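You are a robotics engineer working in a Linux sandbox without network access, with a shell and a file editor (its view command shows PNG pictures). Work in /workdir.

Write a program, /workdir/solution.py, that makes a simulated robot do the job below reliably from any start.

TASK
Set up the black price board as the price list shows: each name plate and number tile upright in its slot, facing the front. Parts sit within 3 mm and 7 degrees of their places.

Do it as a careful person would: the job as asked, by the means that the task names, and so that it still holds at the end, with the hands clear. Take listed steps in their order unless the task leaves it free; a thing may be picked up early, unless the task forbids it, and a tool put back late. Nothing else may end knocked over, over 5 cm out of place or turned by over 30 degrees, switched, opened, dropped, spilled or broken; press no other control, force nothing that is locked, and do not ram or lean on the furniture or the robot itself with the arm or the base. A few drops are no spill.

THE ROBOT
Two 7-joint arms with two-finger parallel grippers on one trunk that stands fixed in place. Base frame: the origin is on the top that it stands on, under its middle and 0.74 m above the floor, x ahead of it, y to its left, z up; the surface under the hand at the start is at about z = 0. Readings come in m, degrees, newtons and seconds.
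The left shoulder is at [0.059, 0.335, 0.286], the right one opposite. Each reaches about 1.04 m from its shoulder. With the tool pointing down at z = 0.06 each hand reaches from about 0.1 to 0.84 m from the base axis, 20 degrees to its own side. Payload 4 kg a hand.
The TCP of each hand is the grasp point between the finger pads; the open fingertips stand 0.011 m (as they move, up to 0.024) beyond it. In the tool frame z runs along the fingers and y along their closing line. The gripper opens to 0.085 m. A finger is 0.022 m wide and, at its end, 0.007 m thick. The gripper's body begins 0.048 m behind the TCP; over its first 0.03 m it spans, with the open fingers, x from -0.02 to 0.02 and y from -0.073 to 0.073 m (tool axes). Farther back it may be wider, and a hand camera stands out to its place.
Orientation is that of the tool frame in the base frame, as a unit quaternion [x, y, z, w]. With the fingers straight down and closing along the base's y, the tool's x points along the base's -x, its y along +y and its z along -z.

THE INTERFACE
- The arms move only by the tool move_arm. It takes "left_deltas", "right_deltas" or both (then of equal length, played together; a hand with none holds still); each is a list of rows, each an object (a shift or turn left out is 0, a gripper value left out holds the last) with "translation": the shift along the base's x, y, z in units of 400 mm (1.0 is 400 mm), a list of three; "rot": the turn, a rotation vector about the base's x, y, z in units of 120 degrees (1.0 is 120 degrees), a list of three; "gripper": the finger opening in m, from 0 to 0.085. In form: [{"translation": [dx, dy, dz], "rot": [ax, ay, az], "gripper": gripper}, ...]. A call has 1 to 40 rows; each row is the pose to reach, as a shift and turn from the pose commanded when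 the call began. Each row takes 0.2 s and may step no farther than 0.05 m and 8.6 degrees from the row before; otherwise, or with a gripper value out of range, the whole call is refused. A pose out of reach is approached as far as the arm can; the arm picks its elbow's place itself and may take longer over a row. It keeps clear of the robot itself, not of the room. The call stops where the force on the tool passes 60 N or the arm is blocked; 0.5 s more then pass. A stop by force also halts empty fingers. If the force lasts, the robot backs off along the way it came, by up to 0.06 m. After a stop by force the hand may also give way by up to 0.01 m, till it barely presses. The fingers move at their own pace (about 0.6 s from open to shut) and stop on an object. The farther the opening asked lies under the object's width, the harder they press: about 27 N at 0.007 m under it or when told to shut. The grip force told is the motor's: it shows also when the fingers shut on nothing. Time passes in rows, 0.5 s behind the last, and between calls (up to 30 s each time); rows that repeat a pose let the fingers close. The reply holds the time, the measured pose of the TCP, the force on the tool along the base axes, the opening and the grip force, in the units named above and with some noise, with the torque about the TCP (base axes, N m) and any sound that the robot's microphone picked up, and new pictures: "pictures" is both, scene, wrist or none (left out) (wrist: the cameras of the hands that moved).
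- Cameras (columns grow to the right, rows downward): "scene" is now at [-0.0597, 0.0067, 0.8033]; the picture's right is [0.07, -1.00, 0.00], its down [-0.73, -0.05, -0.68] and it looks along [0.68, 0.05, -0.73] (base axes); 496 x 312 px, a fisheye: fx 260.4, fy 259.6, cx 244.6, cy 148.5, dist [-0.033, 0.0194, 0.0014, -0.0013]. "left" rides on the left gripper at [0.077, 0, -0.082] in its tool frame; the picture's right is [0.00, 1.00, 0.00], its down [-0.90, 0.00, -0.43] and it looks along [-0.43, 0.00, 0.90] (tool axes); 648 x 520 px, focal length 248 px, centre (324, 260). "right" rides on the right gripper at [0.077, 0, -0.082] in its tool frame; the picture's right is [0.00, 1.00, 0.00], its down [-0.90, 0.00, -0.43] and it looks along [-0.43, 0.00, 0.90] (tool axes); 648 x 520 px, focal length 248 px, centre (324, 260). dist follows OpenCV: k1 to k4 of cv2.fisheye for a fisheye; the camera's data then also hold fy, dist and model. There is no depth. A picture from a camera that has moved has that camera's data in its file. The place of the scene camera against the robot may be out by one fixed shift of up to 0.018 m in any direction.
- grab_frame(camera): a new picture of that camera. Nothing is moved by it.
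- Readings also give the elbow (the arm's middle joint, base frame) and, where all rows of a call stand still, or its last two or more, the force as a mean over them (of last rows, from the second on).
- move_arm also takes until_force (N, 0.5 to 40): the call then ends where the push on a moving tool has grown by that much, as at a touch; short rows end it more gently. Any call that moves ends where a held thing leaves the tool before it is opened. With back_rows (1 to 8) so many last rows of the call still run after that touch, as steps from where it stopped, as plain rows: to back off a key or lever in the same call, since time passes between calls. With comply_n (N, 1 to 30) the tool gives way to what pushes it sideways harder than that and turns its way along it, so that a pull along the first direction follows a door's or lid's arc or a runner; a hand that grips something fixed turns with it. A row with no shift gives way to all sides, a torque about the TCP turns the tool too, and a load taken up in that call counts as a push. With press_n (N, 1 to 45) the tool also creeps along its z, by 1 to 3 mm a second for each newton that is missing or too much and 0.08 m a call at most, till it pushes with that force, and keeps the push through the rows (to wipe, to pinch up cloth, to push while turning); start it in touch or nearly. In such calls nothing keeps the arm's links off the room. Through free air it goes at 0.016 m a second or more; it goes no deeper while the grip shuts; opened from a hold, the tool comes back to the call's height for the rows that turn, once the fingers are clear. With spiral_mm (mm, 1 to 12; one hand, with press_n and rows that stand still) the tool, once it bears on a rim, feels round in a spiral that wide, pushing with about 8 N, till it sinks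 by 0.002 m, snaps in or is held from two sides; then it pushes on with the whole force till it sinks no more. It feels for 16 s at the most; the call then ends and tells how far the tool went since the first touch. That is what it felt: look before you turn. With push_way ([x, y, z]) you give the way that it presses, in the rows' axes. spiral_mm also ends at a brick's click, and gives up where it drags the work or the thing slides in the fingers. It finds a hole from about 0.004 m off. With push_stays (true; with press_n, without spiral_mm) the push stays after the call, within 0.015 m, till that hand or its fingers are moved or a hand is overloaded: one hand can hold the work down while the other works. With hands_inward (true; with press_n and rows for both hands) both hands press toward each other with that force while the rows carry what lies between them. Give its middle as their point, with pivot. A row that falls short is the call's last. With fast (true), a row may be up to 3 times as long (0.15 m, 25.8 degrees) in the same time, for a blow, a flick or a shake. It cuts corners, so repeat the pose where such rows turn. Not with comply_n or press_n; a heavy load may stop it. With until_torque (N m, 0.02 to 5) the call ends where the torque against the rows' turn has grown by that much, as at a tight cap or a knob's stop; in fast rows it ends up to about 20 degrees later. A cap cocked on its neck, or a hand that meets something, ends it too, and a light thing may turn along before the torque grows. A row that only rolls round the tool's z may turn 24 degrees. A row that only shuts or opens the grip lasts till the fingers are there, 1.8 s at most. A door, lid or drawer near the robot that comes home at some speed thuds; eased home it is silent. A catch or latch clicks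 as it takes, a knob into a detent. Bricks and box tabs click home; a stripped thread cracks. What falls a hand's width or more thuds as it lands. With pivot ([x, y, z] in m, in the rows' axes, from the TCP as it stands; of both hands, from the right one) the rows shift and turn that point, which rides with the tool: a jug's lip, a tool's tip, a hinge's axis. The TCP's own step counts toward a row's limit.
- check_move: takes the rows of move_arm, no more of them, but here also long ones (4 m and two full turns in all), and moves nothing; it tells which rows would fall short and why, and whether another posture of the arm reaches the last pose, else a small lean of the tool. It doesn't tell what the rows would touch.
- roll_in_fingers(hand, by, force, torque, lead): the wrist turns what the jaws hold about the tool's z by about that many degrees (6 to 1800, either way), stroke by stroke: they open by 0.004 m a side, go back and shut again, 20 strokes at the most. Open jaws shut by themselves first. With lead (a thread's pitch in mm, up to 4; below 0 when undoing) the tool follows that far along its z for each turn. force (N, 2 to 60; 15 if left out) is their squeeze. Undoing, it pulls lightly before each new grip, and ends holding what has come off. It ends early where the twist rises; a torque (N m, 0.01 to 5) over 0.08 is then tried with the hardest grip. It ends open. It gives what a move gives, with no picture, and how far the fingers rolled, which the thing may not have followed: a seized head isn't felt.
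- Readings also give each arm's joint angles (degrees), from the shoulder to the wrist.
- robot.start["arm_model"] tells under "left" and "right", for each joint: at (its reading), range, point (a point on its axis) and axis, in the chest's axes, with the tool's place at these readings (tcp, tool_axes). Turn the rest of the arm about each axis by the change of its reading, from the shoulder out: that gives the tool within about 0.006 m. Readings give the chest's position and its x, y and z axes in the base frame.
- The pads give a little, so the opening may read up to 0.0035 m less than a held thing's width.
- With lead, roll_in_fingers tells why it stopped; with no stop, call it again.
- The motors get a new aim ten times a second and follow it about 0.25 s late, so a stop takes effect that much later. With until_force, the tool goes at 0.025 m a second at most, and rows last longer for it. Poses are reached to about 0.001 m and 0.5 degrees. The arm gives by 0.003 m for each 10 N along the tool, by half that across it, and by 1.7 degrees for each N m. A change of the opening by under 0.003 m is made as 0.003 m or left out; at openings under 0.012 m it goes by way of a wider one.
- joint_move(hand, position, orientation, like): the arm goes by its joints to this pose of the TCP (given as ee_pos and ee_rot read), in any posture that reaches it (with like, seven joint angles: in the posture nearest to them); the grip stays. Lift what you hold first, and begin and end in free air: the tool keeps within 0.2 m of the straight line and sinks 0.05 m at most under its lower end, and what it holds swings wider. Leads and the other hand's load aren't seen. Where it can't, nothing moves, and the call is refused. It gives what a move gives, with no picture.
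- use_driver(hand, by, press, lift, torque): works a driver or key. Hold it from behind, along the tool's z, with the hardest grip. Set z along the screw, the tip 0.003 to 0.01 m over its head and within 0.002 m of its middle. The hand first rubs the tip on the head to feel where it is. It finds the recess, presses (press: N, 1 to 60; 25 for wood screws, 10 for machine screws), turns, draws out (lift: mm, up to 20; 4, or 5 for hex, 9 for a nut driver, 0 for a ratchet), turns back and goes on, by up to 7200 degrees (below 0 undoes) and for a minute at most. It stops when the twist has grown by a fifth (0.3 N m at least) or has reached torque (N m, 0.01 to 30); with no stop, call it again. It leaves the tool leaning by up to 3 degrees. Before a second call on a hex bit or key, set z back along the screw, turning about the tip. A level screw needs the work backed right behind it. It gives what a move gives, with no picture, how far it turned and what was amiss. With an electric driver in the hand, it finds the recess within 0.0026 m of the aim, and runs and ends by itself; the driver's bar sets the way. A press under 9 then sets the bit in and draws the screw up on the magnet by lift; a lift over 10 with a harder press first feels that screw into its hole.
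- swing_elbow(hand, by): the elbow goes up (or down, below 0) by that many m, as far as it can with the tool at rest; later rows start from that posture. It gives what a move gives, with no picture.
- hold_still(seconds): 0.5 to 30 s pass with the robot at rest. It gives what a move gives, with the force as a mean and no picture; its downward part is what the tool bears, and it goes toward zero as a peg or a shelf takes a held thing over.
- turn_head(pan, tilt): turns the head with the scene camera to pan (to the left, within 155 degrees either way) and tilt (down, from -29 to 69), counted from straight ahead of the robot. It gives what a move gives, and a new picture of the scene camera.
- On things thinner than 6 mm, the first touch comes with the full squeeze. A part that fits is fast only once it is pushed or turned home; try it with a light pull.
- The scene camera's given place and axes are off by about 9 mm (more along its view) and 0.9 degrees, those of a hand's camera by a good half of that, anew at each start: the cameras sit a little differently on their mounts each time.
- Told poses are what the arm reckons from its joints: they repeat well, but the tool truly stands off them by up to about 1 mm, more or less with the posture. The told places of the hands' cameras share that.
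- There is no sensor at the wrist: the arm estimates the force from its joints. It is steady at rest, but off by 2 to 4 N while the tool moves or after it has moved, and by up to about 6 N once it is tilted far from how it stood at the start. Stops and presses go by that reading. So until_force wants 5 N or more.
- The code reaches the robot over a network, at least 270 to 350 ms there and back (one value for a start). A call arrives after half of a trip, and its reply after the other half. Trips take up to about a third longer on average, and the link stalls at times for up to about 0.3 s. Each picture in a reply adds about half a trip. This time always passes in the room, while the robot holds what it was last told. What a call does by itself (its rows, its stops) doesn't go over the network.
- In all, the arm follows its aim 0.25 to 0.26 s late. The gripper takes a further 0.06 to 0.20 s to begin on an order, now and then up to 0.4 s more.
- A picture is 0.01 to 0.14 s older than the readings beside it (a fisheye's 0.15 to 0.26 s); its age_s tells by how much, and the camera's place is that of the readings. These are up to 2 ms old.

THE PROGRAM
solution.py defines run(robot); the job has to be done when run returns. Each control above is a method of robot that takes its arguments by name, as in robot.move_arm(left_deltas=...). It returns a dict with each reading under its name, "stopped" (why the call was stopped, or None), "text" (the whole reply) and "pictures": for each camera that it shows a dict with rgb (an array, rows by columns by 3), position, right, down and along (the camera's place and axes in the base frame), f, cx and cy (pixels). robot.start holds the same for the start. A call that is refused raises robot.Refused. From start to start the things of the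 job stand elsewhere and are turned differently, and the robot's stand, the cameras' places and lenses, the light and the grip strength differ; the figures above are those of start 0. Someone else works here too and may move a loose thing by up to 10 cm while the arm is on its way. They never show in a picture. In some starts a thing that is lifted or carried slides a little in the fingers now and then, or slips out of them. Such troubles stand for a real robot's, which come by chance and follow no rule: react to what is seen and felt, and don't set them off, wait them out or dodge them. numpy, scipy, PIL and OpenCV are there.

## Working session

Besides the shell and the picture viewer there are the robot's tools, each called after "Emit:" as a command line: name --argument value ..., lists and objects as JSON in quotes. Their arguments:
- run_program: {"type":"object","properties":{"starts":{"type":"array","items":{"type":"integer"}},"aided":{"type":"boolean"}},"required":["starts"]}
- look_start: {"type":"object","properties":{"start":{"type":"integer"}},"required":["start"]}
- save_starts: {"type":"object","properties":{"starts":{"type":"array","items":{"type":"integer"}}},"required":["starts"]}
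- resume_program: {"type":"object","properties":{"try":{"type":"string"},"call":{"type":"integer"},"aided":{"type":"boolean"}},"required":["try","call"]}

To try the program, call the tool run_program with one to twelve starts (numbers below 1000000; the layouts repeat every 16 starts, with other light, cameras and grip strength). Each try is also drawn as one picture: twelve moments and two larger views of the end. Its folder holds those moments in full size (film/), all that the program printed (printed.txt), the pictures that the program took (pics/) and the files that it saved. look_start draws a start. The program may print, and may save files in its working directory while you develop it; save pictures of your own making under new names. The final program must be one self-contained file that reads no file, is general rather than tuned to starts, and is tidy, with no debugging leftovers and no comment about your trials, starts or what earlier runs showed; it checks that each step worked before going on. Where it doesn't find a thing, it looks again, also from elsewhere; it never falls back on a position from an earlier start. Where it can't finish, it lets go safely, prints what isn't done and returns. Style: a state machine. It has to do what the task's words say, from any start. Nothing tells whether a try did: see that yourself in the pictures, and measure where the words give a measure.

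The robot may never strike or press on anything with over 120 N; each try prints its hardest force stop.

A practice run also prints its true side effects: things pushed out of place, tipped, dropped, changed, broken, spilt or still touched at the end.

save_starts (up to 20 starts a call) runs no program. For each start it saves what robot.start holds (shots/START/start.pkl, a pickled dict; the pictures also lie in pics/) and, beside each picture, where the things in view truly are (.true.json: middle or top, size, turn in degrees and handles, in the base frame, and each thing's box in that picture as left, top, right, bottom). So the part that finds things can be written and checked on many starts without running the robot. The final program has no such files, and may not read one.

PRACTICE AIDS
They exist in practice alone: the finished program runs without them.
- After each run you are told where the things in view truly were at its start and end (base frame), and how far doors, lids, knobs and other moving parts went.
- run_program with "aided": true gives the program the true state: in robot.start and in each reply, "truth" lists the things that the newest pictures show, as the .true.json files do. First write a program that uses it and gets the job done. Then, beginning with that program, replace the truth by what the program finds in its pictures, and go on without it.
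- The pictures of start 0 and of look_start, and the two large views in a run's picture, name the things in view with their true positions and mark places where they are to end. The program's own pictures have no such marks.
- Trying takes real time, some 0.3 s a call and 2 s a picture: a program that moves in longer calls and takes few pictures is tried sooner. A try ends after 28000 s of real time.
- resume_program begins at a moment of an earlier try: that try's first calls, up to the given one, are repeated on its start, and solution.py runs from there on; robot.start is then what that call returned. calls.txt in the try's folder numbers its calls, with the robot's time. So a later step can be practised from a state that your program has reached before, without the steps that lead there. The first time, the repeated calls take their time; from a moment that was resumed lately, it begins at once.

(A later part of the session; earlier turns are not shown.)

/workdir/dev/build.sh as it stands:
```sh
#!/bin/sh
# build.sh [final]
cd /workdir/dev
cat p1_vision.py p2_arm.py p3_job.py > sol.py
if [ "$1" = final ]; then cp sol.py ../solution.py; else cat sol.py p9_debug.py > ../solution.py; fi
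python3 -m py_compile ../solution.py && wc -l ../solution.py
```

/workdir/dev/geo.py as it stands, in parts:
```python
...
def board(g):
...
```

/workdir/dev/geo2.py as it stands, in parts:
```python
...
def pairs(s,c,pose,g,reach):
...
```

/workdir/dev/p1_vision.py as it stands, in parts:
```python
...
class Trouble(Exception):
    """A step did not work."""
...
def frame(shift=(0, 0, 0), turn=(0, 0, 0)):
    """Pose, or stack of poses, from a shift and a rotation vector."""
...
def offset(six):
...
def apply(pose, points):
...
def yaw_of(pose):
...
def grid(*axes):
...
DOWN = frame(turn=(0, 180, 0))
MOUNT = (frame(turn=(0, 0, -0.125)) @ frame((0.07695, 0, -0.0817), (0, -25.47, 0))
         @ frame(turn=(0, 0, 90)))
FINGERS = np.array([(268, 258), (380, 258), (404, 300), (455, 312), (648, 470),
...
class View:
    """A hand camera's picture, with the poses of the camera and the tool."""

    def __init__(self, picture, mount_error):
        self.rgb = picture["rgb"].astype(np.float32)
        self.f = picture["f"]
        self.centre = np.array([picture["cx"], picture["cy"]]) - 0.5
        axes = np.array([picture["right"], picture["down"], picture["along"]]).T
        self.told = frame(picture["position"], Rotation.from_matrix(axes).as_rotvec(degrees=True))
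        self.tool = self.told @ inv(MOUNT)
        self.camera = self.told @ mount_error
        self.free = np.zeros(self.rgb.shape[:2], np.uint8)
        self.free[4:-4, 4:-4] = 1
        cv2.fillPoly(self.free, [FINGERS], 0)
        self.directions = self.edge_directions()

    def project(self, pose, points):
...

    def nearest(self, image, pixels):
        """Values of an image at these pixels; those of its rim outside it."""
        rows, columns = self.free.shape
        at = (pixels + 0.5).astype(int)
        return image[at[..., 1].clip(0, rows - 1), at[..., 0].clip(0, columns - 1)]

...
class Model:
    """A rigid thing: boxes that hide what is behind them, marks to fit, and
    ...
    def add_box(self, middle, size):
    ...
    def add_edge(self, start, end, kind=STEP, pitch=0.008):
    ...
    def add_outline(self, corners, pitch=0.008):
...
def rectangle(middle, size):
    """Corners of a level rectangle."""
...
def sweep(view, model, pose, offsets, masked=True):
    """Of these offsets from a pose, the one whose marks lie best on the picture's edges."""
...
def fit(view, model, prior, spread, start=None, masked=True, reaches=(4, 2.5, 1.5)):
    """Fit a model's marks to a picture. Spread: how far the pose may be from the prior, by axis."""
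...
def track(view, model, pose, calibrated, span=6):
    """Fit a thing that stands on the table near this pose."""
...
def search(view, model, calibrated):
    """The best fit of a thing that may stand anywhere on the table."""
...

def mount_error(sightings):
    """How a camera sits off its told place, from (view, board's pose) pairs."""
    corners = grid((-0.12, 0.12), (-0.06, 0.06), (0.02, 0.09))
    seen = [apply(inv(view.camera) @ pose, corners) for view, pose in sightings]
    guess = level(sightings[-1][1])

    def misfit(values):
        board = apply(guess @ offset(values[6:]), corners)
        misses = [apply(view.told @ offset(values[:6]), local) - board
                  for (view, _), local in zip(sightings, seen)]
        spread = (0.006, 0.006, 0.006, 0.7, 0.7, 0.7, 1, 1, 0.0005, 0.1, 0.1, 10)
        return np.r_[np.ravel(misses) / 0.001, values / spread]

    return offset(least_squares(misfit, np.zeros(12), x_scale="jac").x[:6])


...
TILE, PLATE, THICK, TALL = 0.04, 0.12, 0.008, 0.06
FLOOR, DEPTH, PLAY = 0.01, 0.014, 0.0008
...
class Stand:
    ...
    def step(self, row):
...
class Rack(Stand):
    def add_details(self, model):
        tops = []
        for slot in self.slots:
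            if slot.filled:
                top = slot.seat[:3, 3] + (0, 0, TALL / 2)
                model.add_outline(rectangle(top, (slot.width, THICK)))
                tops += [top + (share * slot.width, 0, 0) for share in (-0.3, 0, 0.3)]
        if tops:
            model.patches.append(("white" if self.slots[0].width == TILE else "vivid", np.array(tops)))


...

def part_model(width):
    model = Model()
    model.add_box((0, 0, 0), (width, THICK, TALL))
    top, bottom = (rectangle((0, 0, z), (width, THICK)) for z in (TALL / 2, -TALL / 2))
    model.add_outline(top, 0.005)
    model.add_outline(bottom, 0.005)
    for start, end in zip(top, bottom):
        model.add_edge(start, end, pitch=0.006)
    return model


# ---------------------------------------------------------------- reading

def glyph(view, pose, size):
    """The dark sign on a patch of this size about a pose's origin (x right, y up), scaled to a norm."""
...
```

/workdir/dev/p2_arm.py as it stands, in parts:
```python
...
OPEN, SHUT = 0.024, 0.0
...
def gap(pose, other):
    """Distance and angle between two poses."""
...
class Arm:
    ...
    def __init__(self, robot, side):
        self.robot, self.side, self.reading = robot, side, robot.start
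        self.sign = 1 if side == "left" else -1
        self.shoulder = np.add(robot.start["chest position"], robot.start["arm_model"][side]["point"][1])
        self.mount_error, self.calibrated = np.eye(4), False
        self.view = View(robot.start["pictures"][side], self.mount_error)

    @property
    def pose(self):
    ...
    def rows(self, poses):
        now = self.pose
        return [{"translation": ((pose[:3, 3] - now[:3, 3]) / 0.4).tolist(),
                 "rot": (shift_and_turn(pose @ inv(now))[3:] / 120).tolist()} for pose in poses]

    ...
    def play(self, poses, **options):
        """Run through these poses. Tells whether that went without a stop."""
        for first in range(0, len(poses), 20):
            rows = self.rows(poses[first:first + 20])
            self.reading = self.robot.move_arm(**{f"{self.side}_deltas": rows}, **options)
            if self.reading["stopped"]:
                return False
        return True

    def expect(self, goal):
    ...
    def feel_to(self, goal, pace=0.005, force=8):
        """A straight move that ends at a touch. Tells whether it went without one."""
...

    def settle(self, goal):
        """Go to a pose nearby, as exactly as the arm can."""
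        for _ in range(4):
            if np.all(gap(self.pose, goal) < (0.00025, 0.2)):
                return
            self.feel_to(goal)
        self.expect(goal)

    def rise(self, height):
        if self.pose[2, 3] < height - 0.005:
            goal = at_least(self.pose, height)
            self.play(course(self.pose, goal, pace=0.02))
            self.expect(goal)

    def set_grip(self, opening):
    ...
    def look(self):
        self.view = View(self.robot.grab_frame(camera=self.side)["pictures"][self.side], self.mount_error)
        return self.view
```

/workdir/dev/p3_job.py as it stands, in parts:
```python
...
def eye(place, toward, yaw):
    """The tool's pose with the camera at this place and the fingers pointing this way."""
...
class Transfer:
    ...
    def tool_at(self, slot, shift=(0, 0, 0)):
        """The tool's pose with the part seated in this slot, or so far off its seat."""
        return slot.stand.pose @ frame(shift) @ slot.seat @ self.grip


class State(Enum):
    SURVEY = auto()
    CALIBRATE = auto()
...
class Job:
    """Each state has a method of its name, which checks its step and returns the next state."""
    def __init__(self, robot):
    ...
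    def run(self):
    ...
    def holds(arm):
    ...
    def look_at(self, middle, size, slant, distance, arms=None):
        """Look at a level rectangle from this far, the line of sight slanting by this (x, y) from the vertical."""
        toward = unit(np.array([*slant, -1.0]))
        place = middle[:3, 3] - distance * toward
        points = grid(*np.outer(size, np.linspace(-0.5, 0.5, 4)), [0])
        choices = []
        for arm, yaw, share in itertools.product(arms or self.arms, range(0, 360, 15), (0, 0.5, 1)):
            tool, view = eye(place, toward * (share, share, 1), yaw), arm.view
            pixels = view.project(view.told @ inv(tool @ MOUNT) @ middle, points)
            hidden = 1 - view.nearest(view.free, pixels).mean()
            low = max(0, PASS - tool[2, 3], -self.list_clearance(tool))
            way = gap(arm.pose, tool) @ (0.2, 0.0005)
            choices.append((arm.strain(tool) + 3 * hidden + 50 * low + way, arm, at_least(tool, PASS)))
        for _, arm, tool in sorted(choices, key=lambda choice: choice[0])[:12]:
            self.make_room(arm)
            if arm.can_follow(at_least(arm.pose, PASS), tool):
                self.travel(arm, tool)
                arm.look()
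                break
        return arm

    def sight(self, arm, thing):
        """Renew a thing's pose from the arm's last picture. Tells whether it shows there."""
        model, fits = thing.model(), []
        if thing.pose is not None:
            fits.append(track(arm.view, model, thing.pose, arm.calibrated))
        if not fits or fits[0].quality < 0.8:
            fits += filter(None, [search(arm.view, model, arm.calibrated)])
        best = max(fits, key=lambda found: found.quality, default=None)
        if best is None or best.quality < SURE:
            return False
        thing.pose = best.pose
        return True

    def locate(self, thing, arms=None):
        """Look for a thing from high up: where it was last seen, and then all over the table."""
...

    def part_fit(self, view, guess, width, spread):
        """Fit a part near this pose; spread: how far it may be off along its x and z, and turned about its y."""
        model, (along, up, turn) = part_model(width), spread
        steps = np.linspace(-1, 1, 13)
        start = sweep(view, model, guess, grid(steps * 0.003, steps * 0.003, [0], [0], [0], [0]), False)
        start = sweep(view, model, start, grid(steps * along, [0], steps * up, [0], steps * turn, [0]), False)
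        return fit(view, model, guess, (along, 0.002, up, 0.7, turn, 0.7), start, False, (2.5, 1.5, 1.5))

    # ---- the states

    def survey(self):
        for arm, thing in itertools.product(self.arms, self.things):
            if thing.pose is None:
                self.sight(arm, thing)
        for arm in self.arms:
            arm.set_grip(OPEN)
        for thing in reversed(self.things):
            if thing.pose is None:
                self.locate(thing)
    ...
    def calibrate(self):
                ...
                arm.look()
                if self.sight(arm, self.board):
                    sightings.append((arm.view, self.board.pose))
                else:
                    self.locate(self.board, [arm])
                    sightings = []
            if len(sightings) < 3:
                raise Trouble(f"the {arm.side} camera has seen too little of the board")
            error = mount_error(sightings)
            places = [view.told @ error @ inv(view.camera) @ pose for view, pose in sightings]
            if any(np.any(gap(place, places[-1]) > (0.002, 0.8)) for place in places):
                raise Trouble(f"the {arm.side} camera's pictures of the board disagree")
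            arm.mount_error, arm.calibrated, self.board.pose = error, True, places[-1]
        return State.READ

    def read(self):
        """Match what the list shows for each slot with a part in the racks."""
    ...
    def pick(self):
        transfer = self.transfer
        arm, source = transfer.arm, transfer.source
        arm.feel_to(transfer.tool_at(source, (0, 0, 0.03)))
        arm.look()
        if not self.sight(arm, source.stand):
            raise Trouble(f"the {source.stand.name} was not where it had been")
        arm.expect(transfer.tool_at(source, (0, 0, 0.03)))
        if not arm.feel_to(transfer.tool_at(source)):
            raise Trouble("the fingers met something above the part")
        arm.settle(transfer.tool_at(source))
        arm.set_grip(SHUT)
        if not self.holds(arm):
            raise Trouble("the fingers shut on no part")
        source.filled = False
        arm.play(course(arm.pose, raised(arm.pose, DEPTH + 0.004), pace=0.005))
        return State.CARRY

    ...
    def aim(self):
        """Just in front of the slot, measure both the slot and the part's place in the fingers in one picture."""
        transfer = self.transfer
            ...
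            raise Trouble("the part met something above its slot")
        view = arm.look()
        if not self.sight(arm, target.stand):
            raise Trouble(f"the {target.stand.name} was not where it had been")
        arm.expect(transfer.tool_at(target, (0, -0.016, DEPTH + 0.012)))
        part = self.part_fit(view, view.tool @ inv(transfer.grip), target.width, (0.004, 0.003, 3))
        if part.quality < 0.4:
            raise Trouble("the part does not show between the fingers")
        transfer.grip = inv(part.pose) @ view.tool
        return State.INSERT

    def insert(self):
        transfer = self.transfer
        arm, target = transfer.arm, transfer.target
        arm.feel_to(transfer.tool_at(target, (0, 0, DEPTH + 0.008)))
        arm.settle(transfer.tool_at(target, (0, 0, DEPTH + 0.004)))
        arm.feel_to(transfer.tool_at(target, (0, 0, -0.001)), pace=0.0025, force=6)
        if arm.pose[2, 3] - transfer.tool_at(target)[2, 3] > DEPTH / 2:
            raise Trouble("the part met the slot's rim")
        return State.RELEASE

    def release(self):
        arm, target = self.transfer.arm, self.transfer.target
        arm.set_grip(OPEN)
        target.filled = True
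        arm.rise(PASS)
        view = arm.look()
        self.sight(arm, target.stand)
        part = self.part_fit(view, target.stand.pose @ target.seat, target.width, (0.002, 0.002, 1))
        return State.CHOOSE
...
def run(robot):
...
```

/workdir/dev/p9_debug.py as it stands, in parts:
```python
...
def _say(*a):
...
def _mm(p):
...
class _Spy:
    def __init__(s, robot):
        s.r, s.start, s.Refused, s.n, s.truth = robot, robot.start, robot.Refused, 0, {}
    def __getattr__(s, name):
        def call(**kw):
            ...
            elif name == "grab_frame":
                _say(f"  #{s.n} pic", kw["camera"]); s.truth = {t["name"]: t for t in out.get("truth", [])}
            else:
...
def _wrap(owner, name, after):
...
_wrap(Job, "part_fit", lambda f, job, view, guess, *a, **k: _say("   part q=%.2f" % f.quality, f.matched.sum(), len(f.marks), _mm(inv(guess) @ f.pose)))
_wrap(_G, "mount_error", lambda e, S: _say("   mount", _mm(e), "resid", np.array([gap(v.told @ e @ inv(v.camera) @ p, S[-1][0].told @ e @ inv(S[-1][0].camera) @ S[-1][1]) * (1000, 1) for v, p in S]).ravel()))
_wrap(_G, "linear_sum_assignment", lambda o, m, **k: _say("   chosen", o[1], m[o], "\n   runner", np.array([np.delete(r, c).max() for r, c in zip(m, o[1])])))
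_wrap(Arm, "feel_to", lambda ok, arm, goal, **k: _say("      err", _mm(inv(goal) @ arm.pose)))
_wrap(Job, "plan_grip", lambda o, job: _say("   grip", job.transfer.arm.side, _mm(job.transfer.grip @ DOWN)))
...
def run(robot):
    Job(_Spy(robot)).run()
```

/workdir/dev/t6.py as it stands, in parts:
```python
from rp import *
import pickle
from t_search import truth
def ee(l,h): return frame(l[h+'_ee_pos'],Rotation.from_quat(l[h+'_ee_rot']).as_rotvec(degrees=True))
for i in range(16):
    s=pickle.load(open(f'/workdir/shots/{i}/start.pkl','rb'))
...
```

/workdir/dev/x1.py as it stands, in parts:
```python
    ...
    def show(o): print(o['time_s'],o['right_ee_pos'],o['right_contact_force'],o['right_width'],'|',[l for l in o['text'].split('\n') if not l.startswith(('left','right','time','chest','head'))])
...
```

View /workdir/dev/m.png

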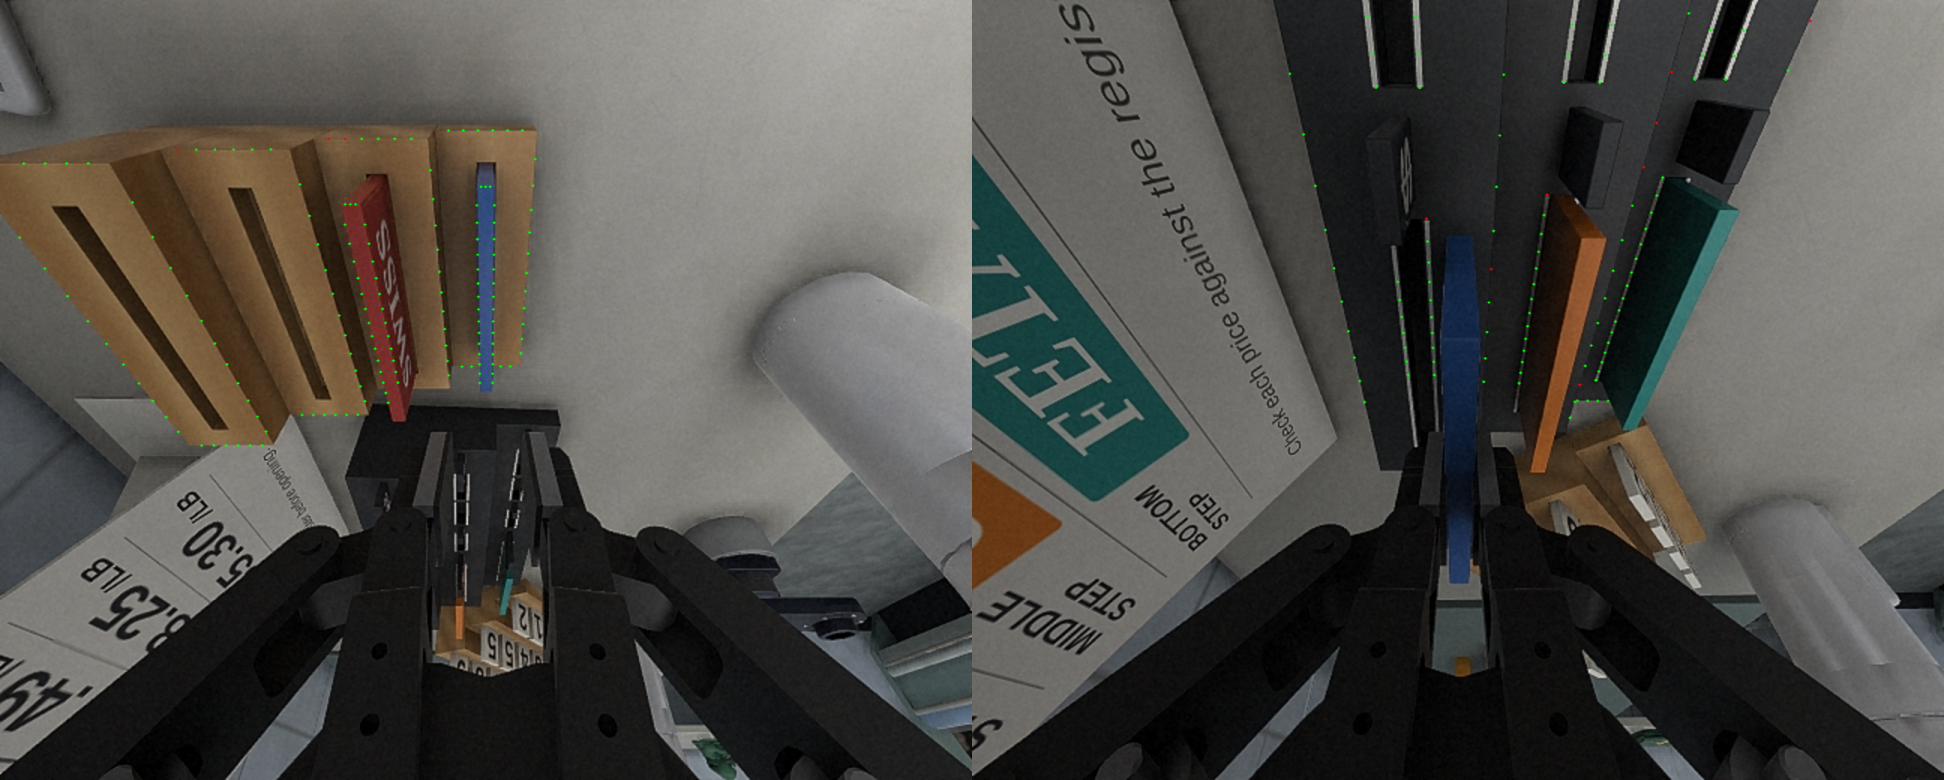

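```bash
cd /workdir/dev && python3 - <<'E'
def sub(s,a,b):
    assert s.count(a)==1,(s.count(a),a); return s.replace(a,b)
s=open('p1_vision.py').read()
s=sub(s,'''MOUNT = (frame(turn=(0, 0, -0.125)) @ frame((0.07695, 0, -0.0817), (0, -25.47, 0))
         @ frame(turn=(0, 0, 90)))''','''MOUNT = frame((0.077, 0, -0.082), (0, -25.5, 0)) @ frame(turn=(0, 0, 90))''')
s=sub(s,"def __init__(self, picture, mount_error):","def __init__(self, picture, tool, mount):")
s=sub(s,'''        axes = np.array([picture["right"], picture["down"], picture["along"]]).T
        self.told = frame(picture["position"], Rotation.from_matrix(axes).as_rotvec(degrees=True))
        self.tool = self.told @ inv(MOUNT)
        self.camera = self.told @ mount_error
''','''        self.tool, self.camera = tool, tool @ mount
''')
s=sub(s,'''    def nearest(self, image, pixels):''','''    def mask(self, pose, size):
        """Leave out of all fits what a box of this size covers."""
        corners = self.project(pose, grid(*np.outer(size, (-0.5, 0.5))))
        cv2.fillConvexPoly(self.free, cv2.convexHull(corners.round().astype(np.int32)), 0)

    def nearest(self, image, pixels):''')
s=sub(s,'''def mount_error(sightings):
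    """How a camera sits off its told place, from (view, board's pose) pairs."""''','''def camera_mount(sightings):
    """A camera's pose in the tool frame, from (view, board's pose) pairs."""''')
s=sub(s,"apply(view.told @ offset(values[:6]), local)","apply(view.tool @ MOUNT @ offset(values[:6]), local)")
s=sub(s,"    return offset(least_squares(","    return MOUNT @ offset(least_squares(")
s=sub(s,'''                tops += [top + (share * slot.width, 0, 0) for share in (-0.3, 0, 0.3)]
''','''                tops += [top + (share * slot.width, 0, 0) for share in (-0.3, 0, 0.3)]
            else:
                model.add_outline(rectangle((slot.x, *self.step(slot.row)), (slot.width + 2 * PLAY, THICK + 2 * PLAY)))
''')
old=s[s.index('def part_model('):s.index('# ---------------------------------------------------------------- reading')]
s=sub(s,old,'''def part_model(width):
    """A tile or plate, a little smaller than its measures, as its rounded corners show."""
    width, tall = width - 0.0005, TALL - 0.0005
    model = Model()
    model.add_box((0, 0, 0), (width, THICK, tall))
    top, bottom = (rectangle((0, 0, z), (width, THICK)) for z in (tall / 2, -tall / 2))
    model.add_outline(top, 0.005)
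    model.add_outline(bottom, 0.005)
    for start, end in zip(top, bottom):
        model.add_edge(start, end, pitch=0.006)
    return model


''')
open('p1_vision.py','w').write(s)

s=open('p2_arm.py').read()
s=sub(s,'''        self.mount_error, self.calibrated = np.eye(4), False
        self.view = View(robot.start["pictures"][side], self.mount_error)
''','''        self.mount, self.calibrated = MOUNT, False
        self.view = View(robot.start["pictures"][side], self.pose, self.mount)
        self.scatter = np.zeros(3)  # how far the tool is thought to stand off its commanded place
''')
s=sub(s,'''((pose[:3, 3] - now[:3, 3]) / 0.4)''','''((pose[:3, 3] - now[:3, 3] + self.scatter) / 0.4)''')
s=sub(s,'''            rows = self.rows(poses[first:first + 20])
            self.reading = self.robot.move_arm(**{f"{self.side}_deltas": rows}, **options)
            if self.reading["stopped"]:
                return False
        return True
''','''            some = poses[first:first + 20]
            self.reading = self.robot.move_arm(**{f"{self.side}_deltas": self.rows(some)}, **options)
            miss = self.pose[:3, 3] - some[-1][:3, 3]
            self.scatter = 0.6 * miss * (norm(miss) < 0.002 and not self.reading["stopped"])
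            if self.reading["stopped"]:
                return False
        return True
''')
old=s[s.index('    def settle('):s.index('    def rise(')]
s=sub(s,old,'''    def feel_round(self):
        """Press down lightly and circle till what the hand holds sinks."""
        self.reading = self.robot.move_arm(**{f"{self.side}_deltas": 3 * [{}]},
                                           press_n=9, spiral_mm=3, push_way=[0, 0, -1])
        self.scatter = np.zeros(3)

''')
s=sub(s,'''        self.view = View(self.robot.grab_frame(camera=self.side)["pictures"][self.side], self.mount_error)
''','''        self.reading = {**self.reading, **self.robot.grab_frame(camera=self.side)}
        self.view = View(self.reading["pictures"][self.side], self.pose, self.mount)
''')
open('p2_arm.py','w').write(s)

s=open('p3_job.py').read()
s=sub(s,"view.project(view.told @ inv(tool @ MOUNT) @ middle, points)","view.project(view.tool @ inv(tool) @ middle, points)")
s=sub(s,'''            fits.append(track(arm.view, model, thing.pose, arm.calibrated))
        if not fits or fits[0].quality < 0.8:
            fits += filter(None, [search(arm.view, model, arm.calibrated)])
''','''            fits.append(track(arm.view, model, thing.pose, arm.calibrated))
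            if fits[0].quality > (0.5 if np.all(gap(fits[0].pose, thing.pose) < (0.003, 1)) else 0.8):
                thing.pose = fits[0].pose
                return True
        fits += filter(None, [search(arm.view, model, arm.calibrated)])
''')
s=sub(s,'''            error = mount_error(sightings)
            places = [view.told @ error @ inv(view.camera) @ pose for view, pose in sightings]
''','''            mount = camera_mount(sightings)
            places = [view.tool @ mount @ inv(view.camera) @ pose for view, pose in sightings]
''')
s=sub(s,"arm.mount_error, arm.calibrated, self.board.pose = error, True","arm.mount, arm.calibrated, self.board.pose = mount, True")
s=sub(s,'''        arm.settle(transfer.tool_at(source))
        arm.set_grip(SHUT)
''','''        arm.expect(transfer.tool_at(source))
        transfer.grip = inv(source.stand.pose @ source.seat) @ arm.pose
        transfer.grip = frame((0, -transfer.grip[1, 3], 0)) @ transfer.grip
        arm.set_grip(SHUT)
''')
old=s[s.index('    def part_fit('):s.index('    # ---- the states')]
s=sub(s,old,'''    def part_fit(self, view, guess, width, spread):
        """Fit a part near this pose; spread: how far it may be off along its x and z, and turned about its y."""
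        model, (along, up, turn) = part_model(width), spread
        steps = np.linspace(-2, 2, 25)
        start = sweep(view, model, guess, grid([0], steps * 0.0012, [0], [0], [0], [0]), False)
        start = sweep(view, model, start, grid(steps * along, [0], steps * up, [0], steps * turn, [0]), False)
        return fit(view, model, guess, (along, 0.002, up, 0.5, turn, 0.5), start, False, (2.5, 2, 2))

    def held_part(self, view):
        """The pose of the part in the fingers: near where it was, unless it has slid."""
        guess, width = view.tool @ inv(self.transfer.grip), self.transfer.target.width
        fits = [self.part_fit(view, guess, width, spread) for spread in ((0.0007, 0.0003, 0.25), (0.005, 0.005, 6))]
        found = fits[fits[1].quality > fits[0].quality + 0.15]
        if found.quality < 0.4:
            raise Trouble("the part does not show between the fingers")
        return found.pose

''')
s=sub(s,'''        arm.look()
        if not self.sight(arm, target.stand):
            self.locate(target.stand, [arm])''','''        arm.look().mask(arm.pose @ inv(self.transfer.grip), (target.width + 0.003, THICK + 0.003, TALL))
        if not self.sight(arm, target.stand):
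            self.locate(target.stand, [arm])''')
old=s[s.index('        view = arm.look()\n        if not self.sight(arm, target.stand):'):s.index('    def release(self)')]
s=sub(s,old,'''        view = arm.look()
        part = self.held_part(view)
        view.mask(part, (target.width + 0.003, THICK + 0.003, TALL))
        if not self.sight(arm, target.stand):
            raise Trouble(f"the {target.stand.name} was not where it had been")
        arm.expect(transfer.tool_at(target, (0, -0.016, DEPTH + 0.012)))
        transfer.grip = inv(part) @ view.tool
        return State.INSERT

    def insert(self):
        transfer = self.transfer
        arm, target = transfer.arm, transfer.target
        seat = target.stand.pose @ target.seat
        for height in (0.009, 0.007, 0.005):
            if not arm.feel_to(transfer.tool_at(target, (0, 0, DEPTH + height))):
                raise Trouble("the part met something above its slot")
            part = arm.pose @ inv(transfer.grip)
            if abs(np.radians(yaw_of(inv(seat) @ part))) * target.width / 2 < 0.00025:
                break
        foot = (0, 0, -TALL / 2)
        arm.feel_to(frame(apply(seat, foot) - apply(part, foot) - (0, 0, 0.001)) @ arm.pose, pace=0.0025, force=6)
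        if not transfer.seated():
            arm.feel_round()
        if not transfer.seated() or not self.holds(arm):
            raise Trouble("the part did not go into its slot")
        return State.RELEASE

''')
s=sub(s,'''        return slot.stand.pose @ frame(shift) @ slot.seat @ self.grip
''','''        return slot.stand.pose @ frame(shift) @ slot.seat @ self.grip

    def seated(self):
        return self.arm.pose[2, 3] - self.tool_at(self.target)[2, 3] < DEPTH / 3
''')
s=sub(s,"(0.002, 0.002, 1))","(0.001, 0.0005, 0.3))")
open('p3_job.py','w').write(s)

s=open('p9_debug.py').read()
old=s[s.index('_wrap(_G, "mount_error"'):s.index('_wrap(_G, "linear_sum')]
s=sub(s,old,'''_wrap(_G, "camera_mount", lambda e, S: _say("   mount", _mm(inv(MOUNT) @ e), "resid", np.array([gap(v.tool @ e @ inv(v.camera) @ p, S[-1][0].tool @ e @ inv(S[-1][0].camera) @ S[-1][1]) * (1000, 1) for v, p in S]).ravel()))
''')
s=sub(s,'''_say("      err", _mm(inv(goal) @ arm.pose)))''','''_say("      err", (arm.pose - goal)[:3, 3] * 1000, _mm(arm.pose @ inv(goal))[3:]))
_wrap(Arm, "feel_round", lambda o, arm: _say("   SPIRAL", [l for l in arm.reading["text"].split("\\n") if "first touch" in l or "stopped" in l]))''')
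s=sub(s,'''_say(f"  #{s.n} pic", kw["camera"]);''','''s.pics.append((s.n, kw["camera"], {k: v for k, v in out.items() if k not in ("pictures", "text")})); _say(f"  #{s.n} pic", kw["camera"], len(s.pics));''')
s=sub(s,"robot.Refused, 0, {}","robot.Refused, 0, {}; s.pics = []")
s=sub(s,'''    Job(_Spy(robot)).run()''','''    import pickle
    spy = _Spy(robot); job = Job(spy)
    try: job.run()
    finally: pickle.dump(dict(pics=spy.pics, mounts={a.side: a.mount for a in job.arms}), open("log.pkl", "wb"))''')
open('p9_debug.py','w').write(s)
E
./build.sh
```

```text
1129 ../solution.py
```

Emit:
run_program --starts '[0,4,10,11]' --aided true

```text
start 0: the program crashed; ended at 130 s after 72 calls; force stops 0; side effects: price feta is still touched; picture: runs/009_start0/film.png
truly, at the start (base frame, m): price board middle [0.347, -0.071, 0.062], turned -93.0 degrees; number zero tile middle [0.179, 0.314, 0.04], turned -58.0 degrees; number two tile middle [0.265, 0.177, 0.04], turned -58.0 degrees; number three tile middle [0.228, 0.345, 0.07], turned -58.0 degrees; number four tile middle [0.256, 0.299, 0.07], turned -58.0 degrees; number five tile middle [0.285, 0.253, 0.07], turned -58.0 degrees; number five tile middle [0.314, 0.208, 0.07], turned -58.0 degrees; number seven tile middle [0.306, 0.33, 0.1], turned -58.0 degrees; number eight tile middle [0.334, 0.284, 0.1], turned -58.0 degrees; number nine tile middle [0.363, 0.238, 0.1], turned -58.0 degrees; feta name plate middle [0.421, -0.387, 0.092], turned -90.0 degrees; gouda name plate middle [0.473, -0.387, 0.118], turned -90.0 degrees; brie name plate middle [0.317, -0.386, 0.04], turned -90.0 degrees; number six tile middle [0.277, 0.376, 0.1], turned -58.0 degrees; number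 rack middle [0.271, 0.276, 0.042], turned -58.0 degrees; number one tile middle [0.236, 0.222, 0.04], turned -58.0 degrees
truly, at the end (base frame, m): price board middle [0.347, -0.071, 0.062], turned -93.0 degrees; number zero tile middle [0.179, 0.314, 0.04], turned -58.0 degrees; number two tile middle [0.265, 0.177, 0.04], turned -58.0 degrees; number three tile middle [0.228, 0.345, 0.07], turned -58.0 degrees; number four tile middle [0.256, 0.299, 0.07], turned -58.0 degrees; number five tile middle [0.285, 0.253, 0.07], turned -58.0 degrees; number five tile middle [0.314, 0.208, 0.07], turned -58.0 degrees; number seven tile middle [0.306, 0.33, 0.1], turned -58.0 degrees; number eight tile middle [0.334, 0.284, 0.1], turned -58.0 degrees; number nine tile middle [0.363, 0.238, 0.1], turned -58.0 degrees; feta name plate middle [0.277, 0.031, 0.066], turned -93.0 degrees; gouda name plate middle [0.473, -0.387, 0.118], turned -90.0 degrees; brie name plate middle [0.317, -0.386, 0.04], turned -90.0 degrees; number one tile middle [0.236, 0.222, 0.04], turned -58.0 degrees; number one tile middle [0.207, 0.268, 0.04], turned -58.0 degrees; number rack middle [0.271, 0.276, 0.042], turned -58.0 degrees
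Traceback (most recent call last):
  File "solution.py", line 1128, in run
    try: job.run()
         ~~~~~~~^^
  File "solution.py", line 726, in run
    state = getattr(self, state.name.lower())()
  File "solution.py", line 1121, in new
    try: return old(job)
                ~~~^^^^^
  File "solution.py", line 1023, in aim
    part = self.held_part(view)
  File "solution.py", line 855, in held_part
    found = fits[fits[1].quality > fits[0].quality + 0.15]
            ~~~~^^^^^^^^^^^^^^^^^^^^^^^^^^^^^^^^^^^^^^^^^^
TypeError: list indices must be integers or slices, not numpy.bool

start 4: the program crashed; ended at 170 s after 101 calls; force stops 0; side effects: price feta is still touched; picture: runs/009_start4/film.png
truly, at the start (base frame, m): price board middle [0.319, 0.131, 0.062], turned -85.0 degrees; number zero tile middle [0.268, 0.602, 0.04], turned -126.0 degrees; number three tile middle [0.315, 0.568, 0.07], turned -126.0 degrees; number four tile middle [0.283, 0.524, 0.07], turned -126.0 degrees; number five tile middle [0.252, 0.481, 0.07], turned -126.0 degrees; number five tile middle [0.22, 0.437, 0.07], turned -126.0 degrees; number seven tile middle [0.33, 0.49, 0.1], turned -126.0 degrees; number eight tile middle [0.299, 0.447, 0.1], turned -126.0 degrees; number nine tile middle [0.267, 0.403, 0.1], turned -126.0 degrees; feta name plate middle [0.248, -0.164, 0.092], turned -90.0 degrees; gouda name plate middle [0.3, -0.164, 0.118], turned -90.0 degrees; brie name plate middle [0.144, -0.164, 0.04], turned -90.0 degrees; number six tile middle [0.362, 0.534, 0.1], turned -126.0 degrees; price list middle [0.589, 0.115, 0.133], turned -92.0 degrees; plate rack middle [0.222, -0.164, 0.051], turned -90.0 degrees; swiss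 name plate middle [0.196, -0.164, 0.066], turned -90.0 degrees
truly, at the end (base frame, m): price board middle [0.319, 0.131, 0.062], turned -85.0 degrees; number zero tile middle [0.268, 0.602, 0.04], turned -126.0 degrees; number two tile middle [0.173, 0.471, 0.04], turned -126.0 degrees; number three tile middle [0.315, 0.568, 0.07], turned -126.0 degrees; number four tile middle [0.283, 0.524, 0.07], turned -126.0 degrees; number five tile middle [0.252, 0.481, 0.07], turned -126.0 degrees; number five tile middle [0.22, 0.437, 0.07], turned -126.0 degrees; number seven tile middle [0.33, 0.49, 0.1], turned -126.0 degrees; number eight tile middle [0.299, 0.447, 0.1], turned -126.0 degrees; number nine tile middle [0.267, 0.403, 0.1], turned -126.0 degrees; feta name plate middle [0.238, 0.222, 0.066], turned -85.0 degrees; gouda name plate middle [0.3, -0.164, 0.118], turned -90.0 degrees; brie name plate middle [0.144, -0.164, 0.04], turned -90.0 degrees; number rack middle [0.267, 0.502, 0.042], turned -126.0 degrees; number one tile middle [0.205, 0.515, 0.04], turned -126.0 degrees; number six tile middle [0.362, 0.534, 0.1], turned -126.0 degrees
CALIBRATE: the left camera has seen too little of the board
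Traceback (most recent call last):
  File "solution.py", line 1128, in run
    try: job.run()
         ~~~~~~~^^
  File "solution.py", line 726, in run
    state = getattr(self, state.name.lower())()
  File "solution.py", line 1121, in new
    try: return old(job)
                ~~~^^^^^
  File "solution.py", line 1023, in aim
    part = self.held_part(view)
  File "solution.py", line 855, in held_part
    found = fits[fits[1].quality > fits[0].quality + 0.15]
            ~~~~^^^^^^^^^^^^^^^^^^^^^^^^^^^^^^^^^^^^^^^^^^
TypeError: list indices must be integers or slices, not numpy.bool

start 10: the program crashed; ended at 142 s after 89 calls; force stops 0; side effects: price feta is still touched; picture: runs/009_start10/film.png
truly, at the start (base frame, m): price board middle [0.3, -0.165, 0.062], turned -94.0 degrees; number zero tile middle [0.138, 0.24, 0.04], turned -83.0 degrees; number two tile middle [0.159, 0.08, 0.04], turned -83.0 degrees; number three tile middle [0.196, 0.248, 0.07], turned -83.0 degrees; number four tile middle [0.203, 0.194, 0.07], turned -83.0 degrees; number five tile middle [0.209, 0.141, 0.07], turned -83.0 degrees; number five tile middle [0.216, 0.087, 0.07], turned -83.0 degrees; number seven tile middle [0.26, 0.201, 0.1], turned -83.0 degrees; number eight tile middle [0.267, 0.148, 0.1], turned -83.0 degrees; number nine tile middle [0.274, 0.094, 0.1], turned -83.0 degrees; feta name plate middle [0.278, -0.444, 0.092], turned -91.0 degrees; gouda name plate middle [0.33, -0.445, 0.118], turned -91.0 degrees; brie name plate middle [0.174, -0.443, 0.04], turned -91.0 degrees; price list middle [0.575, -0.262, 0.133], turned -80.0 degrees; number six tile middle [0.254, 0.255, 0.1], turned -83.0 degrees; plate rack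 middle [0.252, -0.444, 0.051], turned -91.0 degrees
truly, at the end (base frame, m): price board middle [0.3, -0.165, 0.062], turned -94.0 degrees; number zero tile middle [0.138, 0.24, 0.04], turned -83.0 degrees; number two tile middle [0.159, 0.08, 0.04], turned -83.0 degrees; number three tile middle [0.196, 0.248, 0.07], turned -83.0 degrees; number four tile middle [0.203, 0.194, 0.07], turned -83.0 degrees; number five tile middle [0.209, 0.141, 0.07], turned -83.0 degrees; number five tile middle [0.216, 0.087, 0.07], turned -83.0 degrees; number seven tile middle [0.26, 0.201, 0.1], turned -83.0 degrees; number eight tile middle [0.267, 0.148, 0.1], turned -83.0 degrees; number nine tile middle [0.274, 0.094, 0.1], turned -83.0 degrees; feta name plate middle [0.233, -0.063, 0.066], turned -93.0 degrees; gouda name plate middle [0.33, -0.445, 0.118], turned -91.0 degrees; brie name plate middle [0.174, -0.443, 0.04], turned -91.0 degrees; number one tile middle [0.152, 0.133, 0.04], turned -83.0 degrees; number rack middle [0.206, 0.167, 0.042], turned -83.0 degrees; number one tile middle [0.145, 0.187, 0.04], turned -83.0 degrees
Traceback (most recent call last):
  File "solution.py", line 1128, in run
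    try: job.run()
         ~~~~~~~^^
  File "solution.py", line 726, in run
    state = getattr(self, state.name.lower())()
  File "solution.py", line 1121, in new
    try: return old(job)
                ~~~^^^^^
  File "solution.py", line 1023, in aim
    part = self.held_part(view)
  File "solution.py", line 855, in held_part
    found = fits[fits[1].quality > fits[0].quality + 0.15]
            ~~~~^^^^^^^^^^^^^^^^^^^^^^^^^^^^^^^^^^^^^^^^^^
TypeError: list indices must be integers or slices, not numpy.bool

start 11: the program crashed; ended at 141 s after 74 calls; force stops 0; side effects: price feta is still touched; picture: runs/009_start11/film.png
truly, at the start (base frame, m): price board middle [0.248, -0.133, 0.062], turned 2.0 degrees; number zero tile middle [0.274, 0.242, 0.04], turned -100.0 degrees; number two tile middle [0.246, 0.082, 0.04], turned -100.0 degrees; number three tile middle [0.331, 0.232, 0.07], turned -100.0 degrees; number four tile middle [0.321, 0.179, 0.07], turned -100.0 degrees; number five tile middle [0.312, 0.126, 0.07], turned -100.0 degrees; number five tile middle [0.303, 0.072, 0.07], turned -100.0 degrees; number seven tile middle [0.379, 0.169, 0.1], turned -100.0 degrees; number eight tile middle [0.369, 0.116, 0.1], turned -100.0 degrees; number nine tile middle [0.36, 0.062, 0.1], turned -100.0 degrees; feta name plate middle [0.384, -0.356, 0.092], turned -83.0 degrees; gouda name plate middle [0.436, -0.35, 0.118], turned -83.0 degrees; brie name plate middle [0.281, -0.369, 0.04], turned -83.0 degrees; number six tile middle [0.388, 0.222, 0.1], turned -100.0 degrees; price list middle [0.581, 0.021, 0.133], turned -96.0 degrees; number rack middle [0.317, 0.152, 0.042], turned -100.0 degrees
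truly, at the end (base frame, m): price board middle [0.248, -0.133, 0.062], turned 2.0 degrees; number zero tile middle [0.274, 0.242, 0.04], turned -100.0 degrees; number two tile middle [0.246, 0.082, 0.04], turned -100.0 degrees; number three tile middle [0.331, 0.232, 0.07], turned -100.0 degrees; number four tile middle [0.321, 0.179, 0.07], turned -100.0 degrees; number five tile middle [0.312, 0.126, 0.07], turned -100.0 degrees; number five tile middle [0.303, 0.072, 0.07], turned -100.0 degrees; number seven tile middle [0.379, 0.169, 0.1], turned -100.0 degrees; number eight tile middle [0.369, 0.116, 0.1], turned -100.0 degrees; number nine tile middle [0.36, 0.062, 0.1], turned -100.0 degrees; feta name plate middle [0.144, -0.095, 0.125], turned 3.0 degrees; gouda name plate middle [0.436, -0.35, 0.118], turned -83.0 degrees; brie name plate middle [0.281, -0.369, 0.04], turned -83.0 degrees; number one tile middle [0.255, 0.136, 0.04], turned -100.0 degrees; number one tile middle [0.264, 0.189, 0.04], turned -100.0 degrees; number rack middle [0.317, 0.152, 0.042], turned -100.0 degrees
Traceback (most recent call last):
  File "solution.py", line 1128, in run
    try: job.run()
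         ~~~~~~~^^
  File "solution.py", line 726, in run
    state = getattr(self, state.name.lower())()
  File "solution.py", line 1121, in new
    try: return old(job)
                ~~~^^^^^
  File "solution.py", line 1023, in aim
    part = self.held_part(view)
  File "solution.py", line 855, in held_part
    found = fits[fits[1].quality > fits[0].quality + 0.15]
            ~~~~^^^^^^^^^^^^^^^^^^^^^^^^^^^^^^^^^^^^^^^^^^
TypeError: list indices must be integers or slices, not numpy.bool
```

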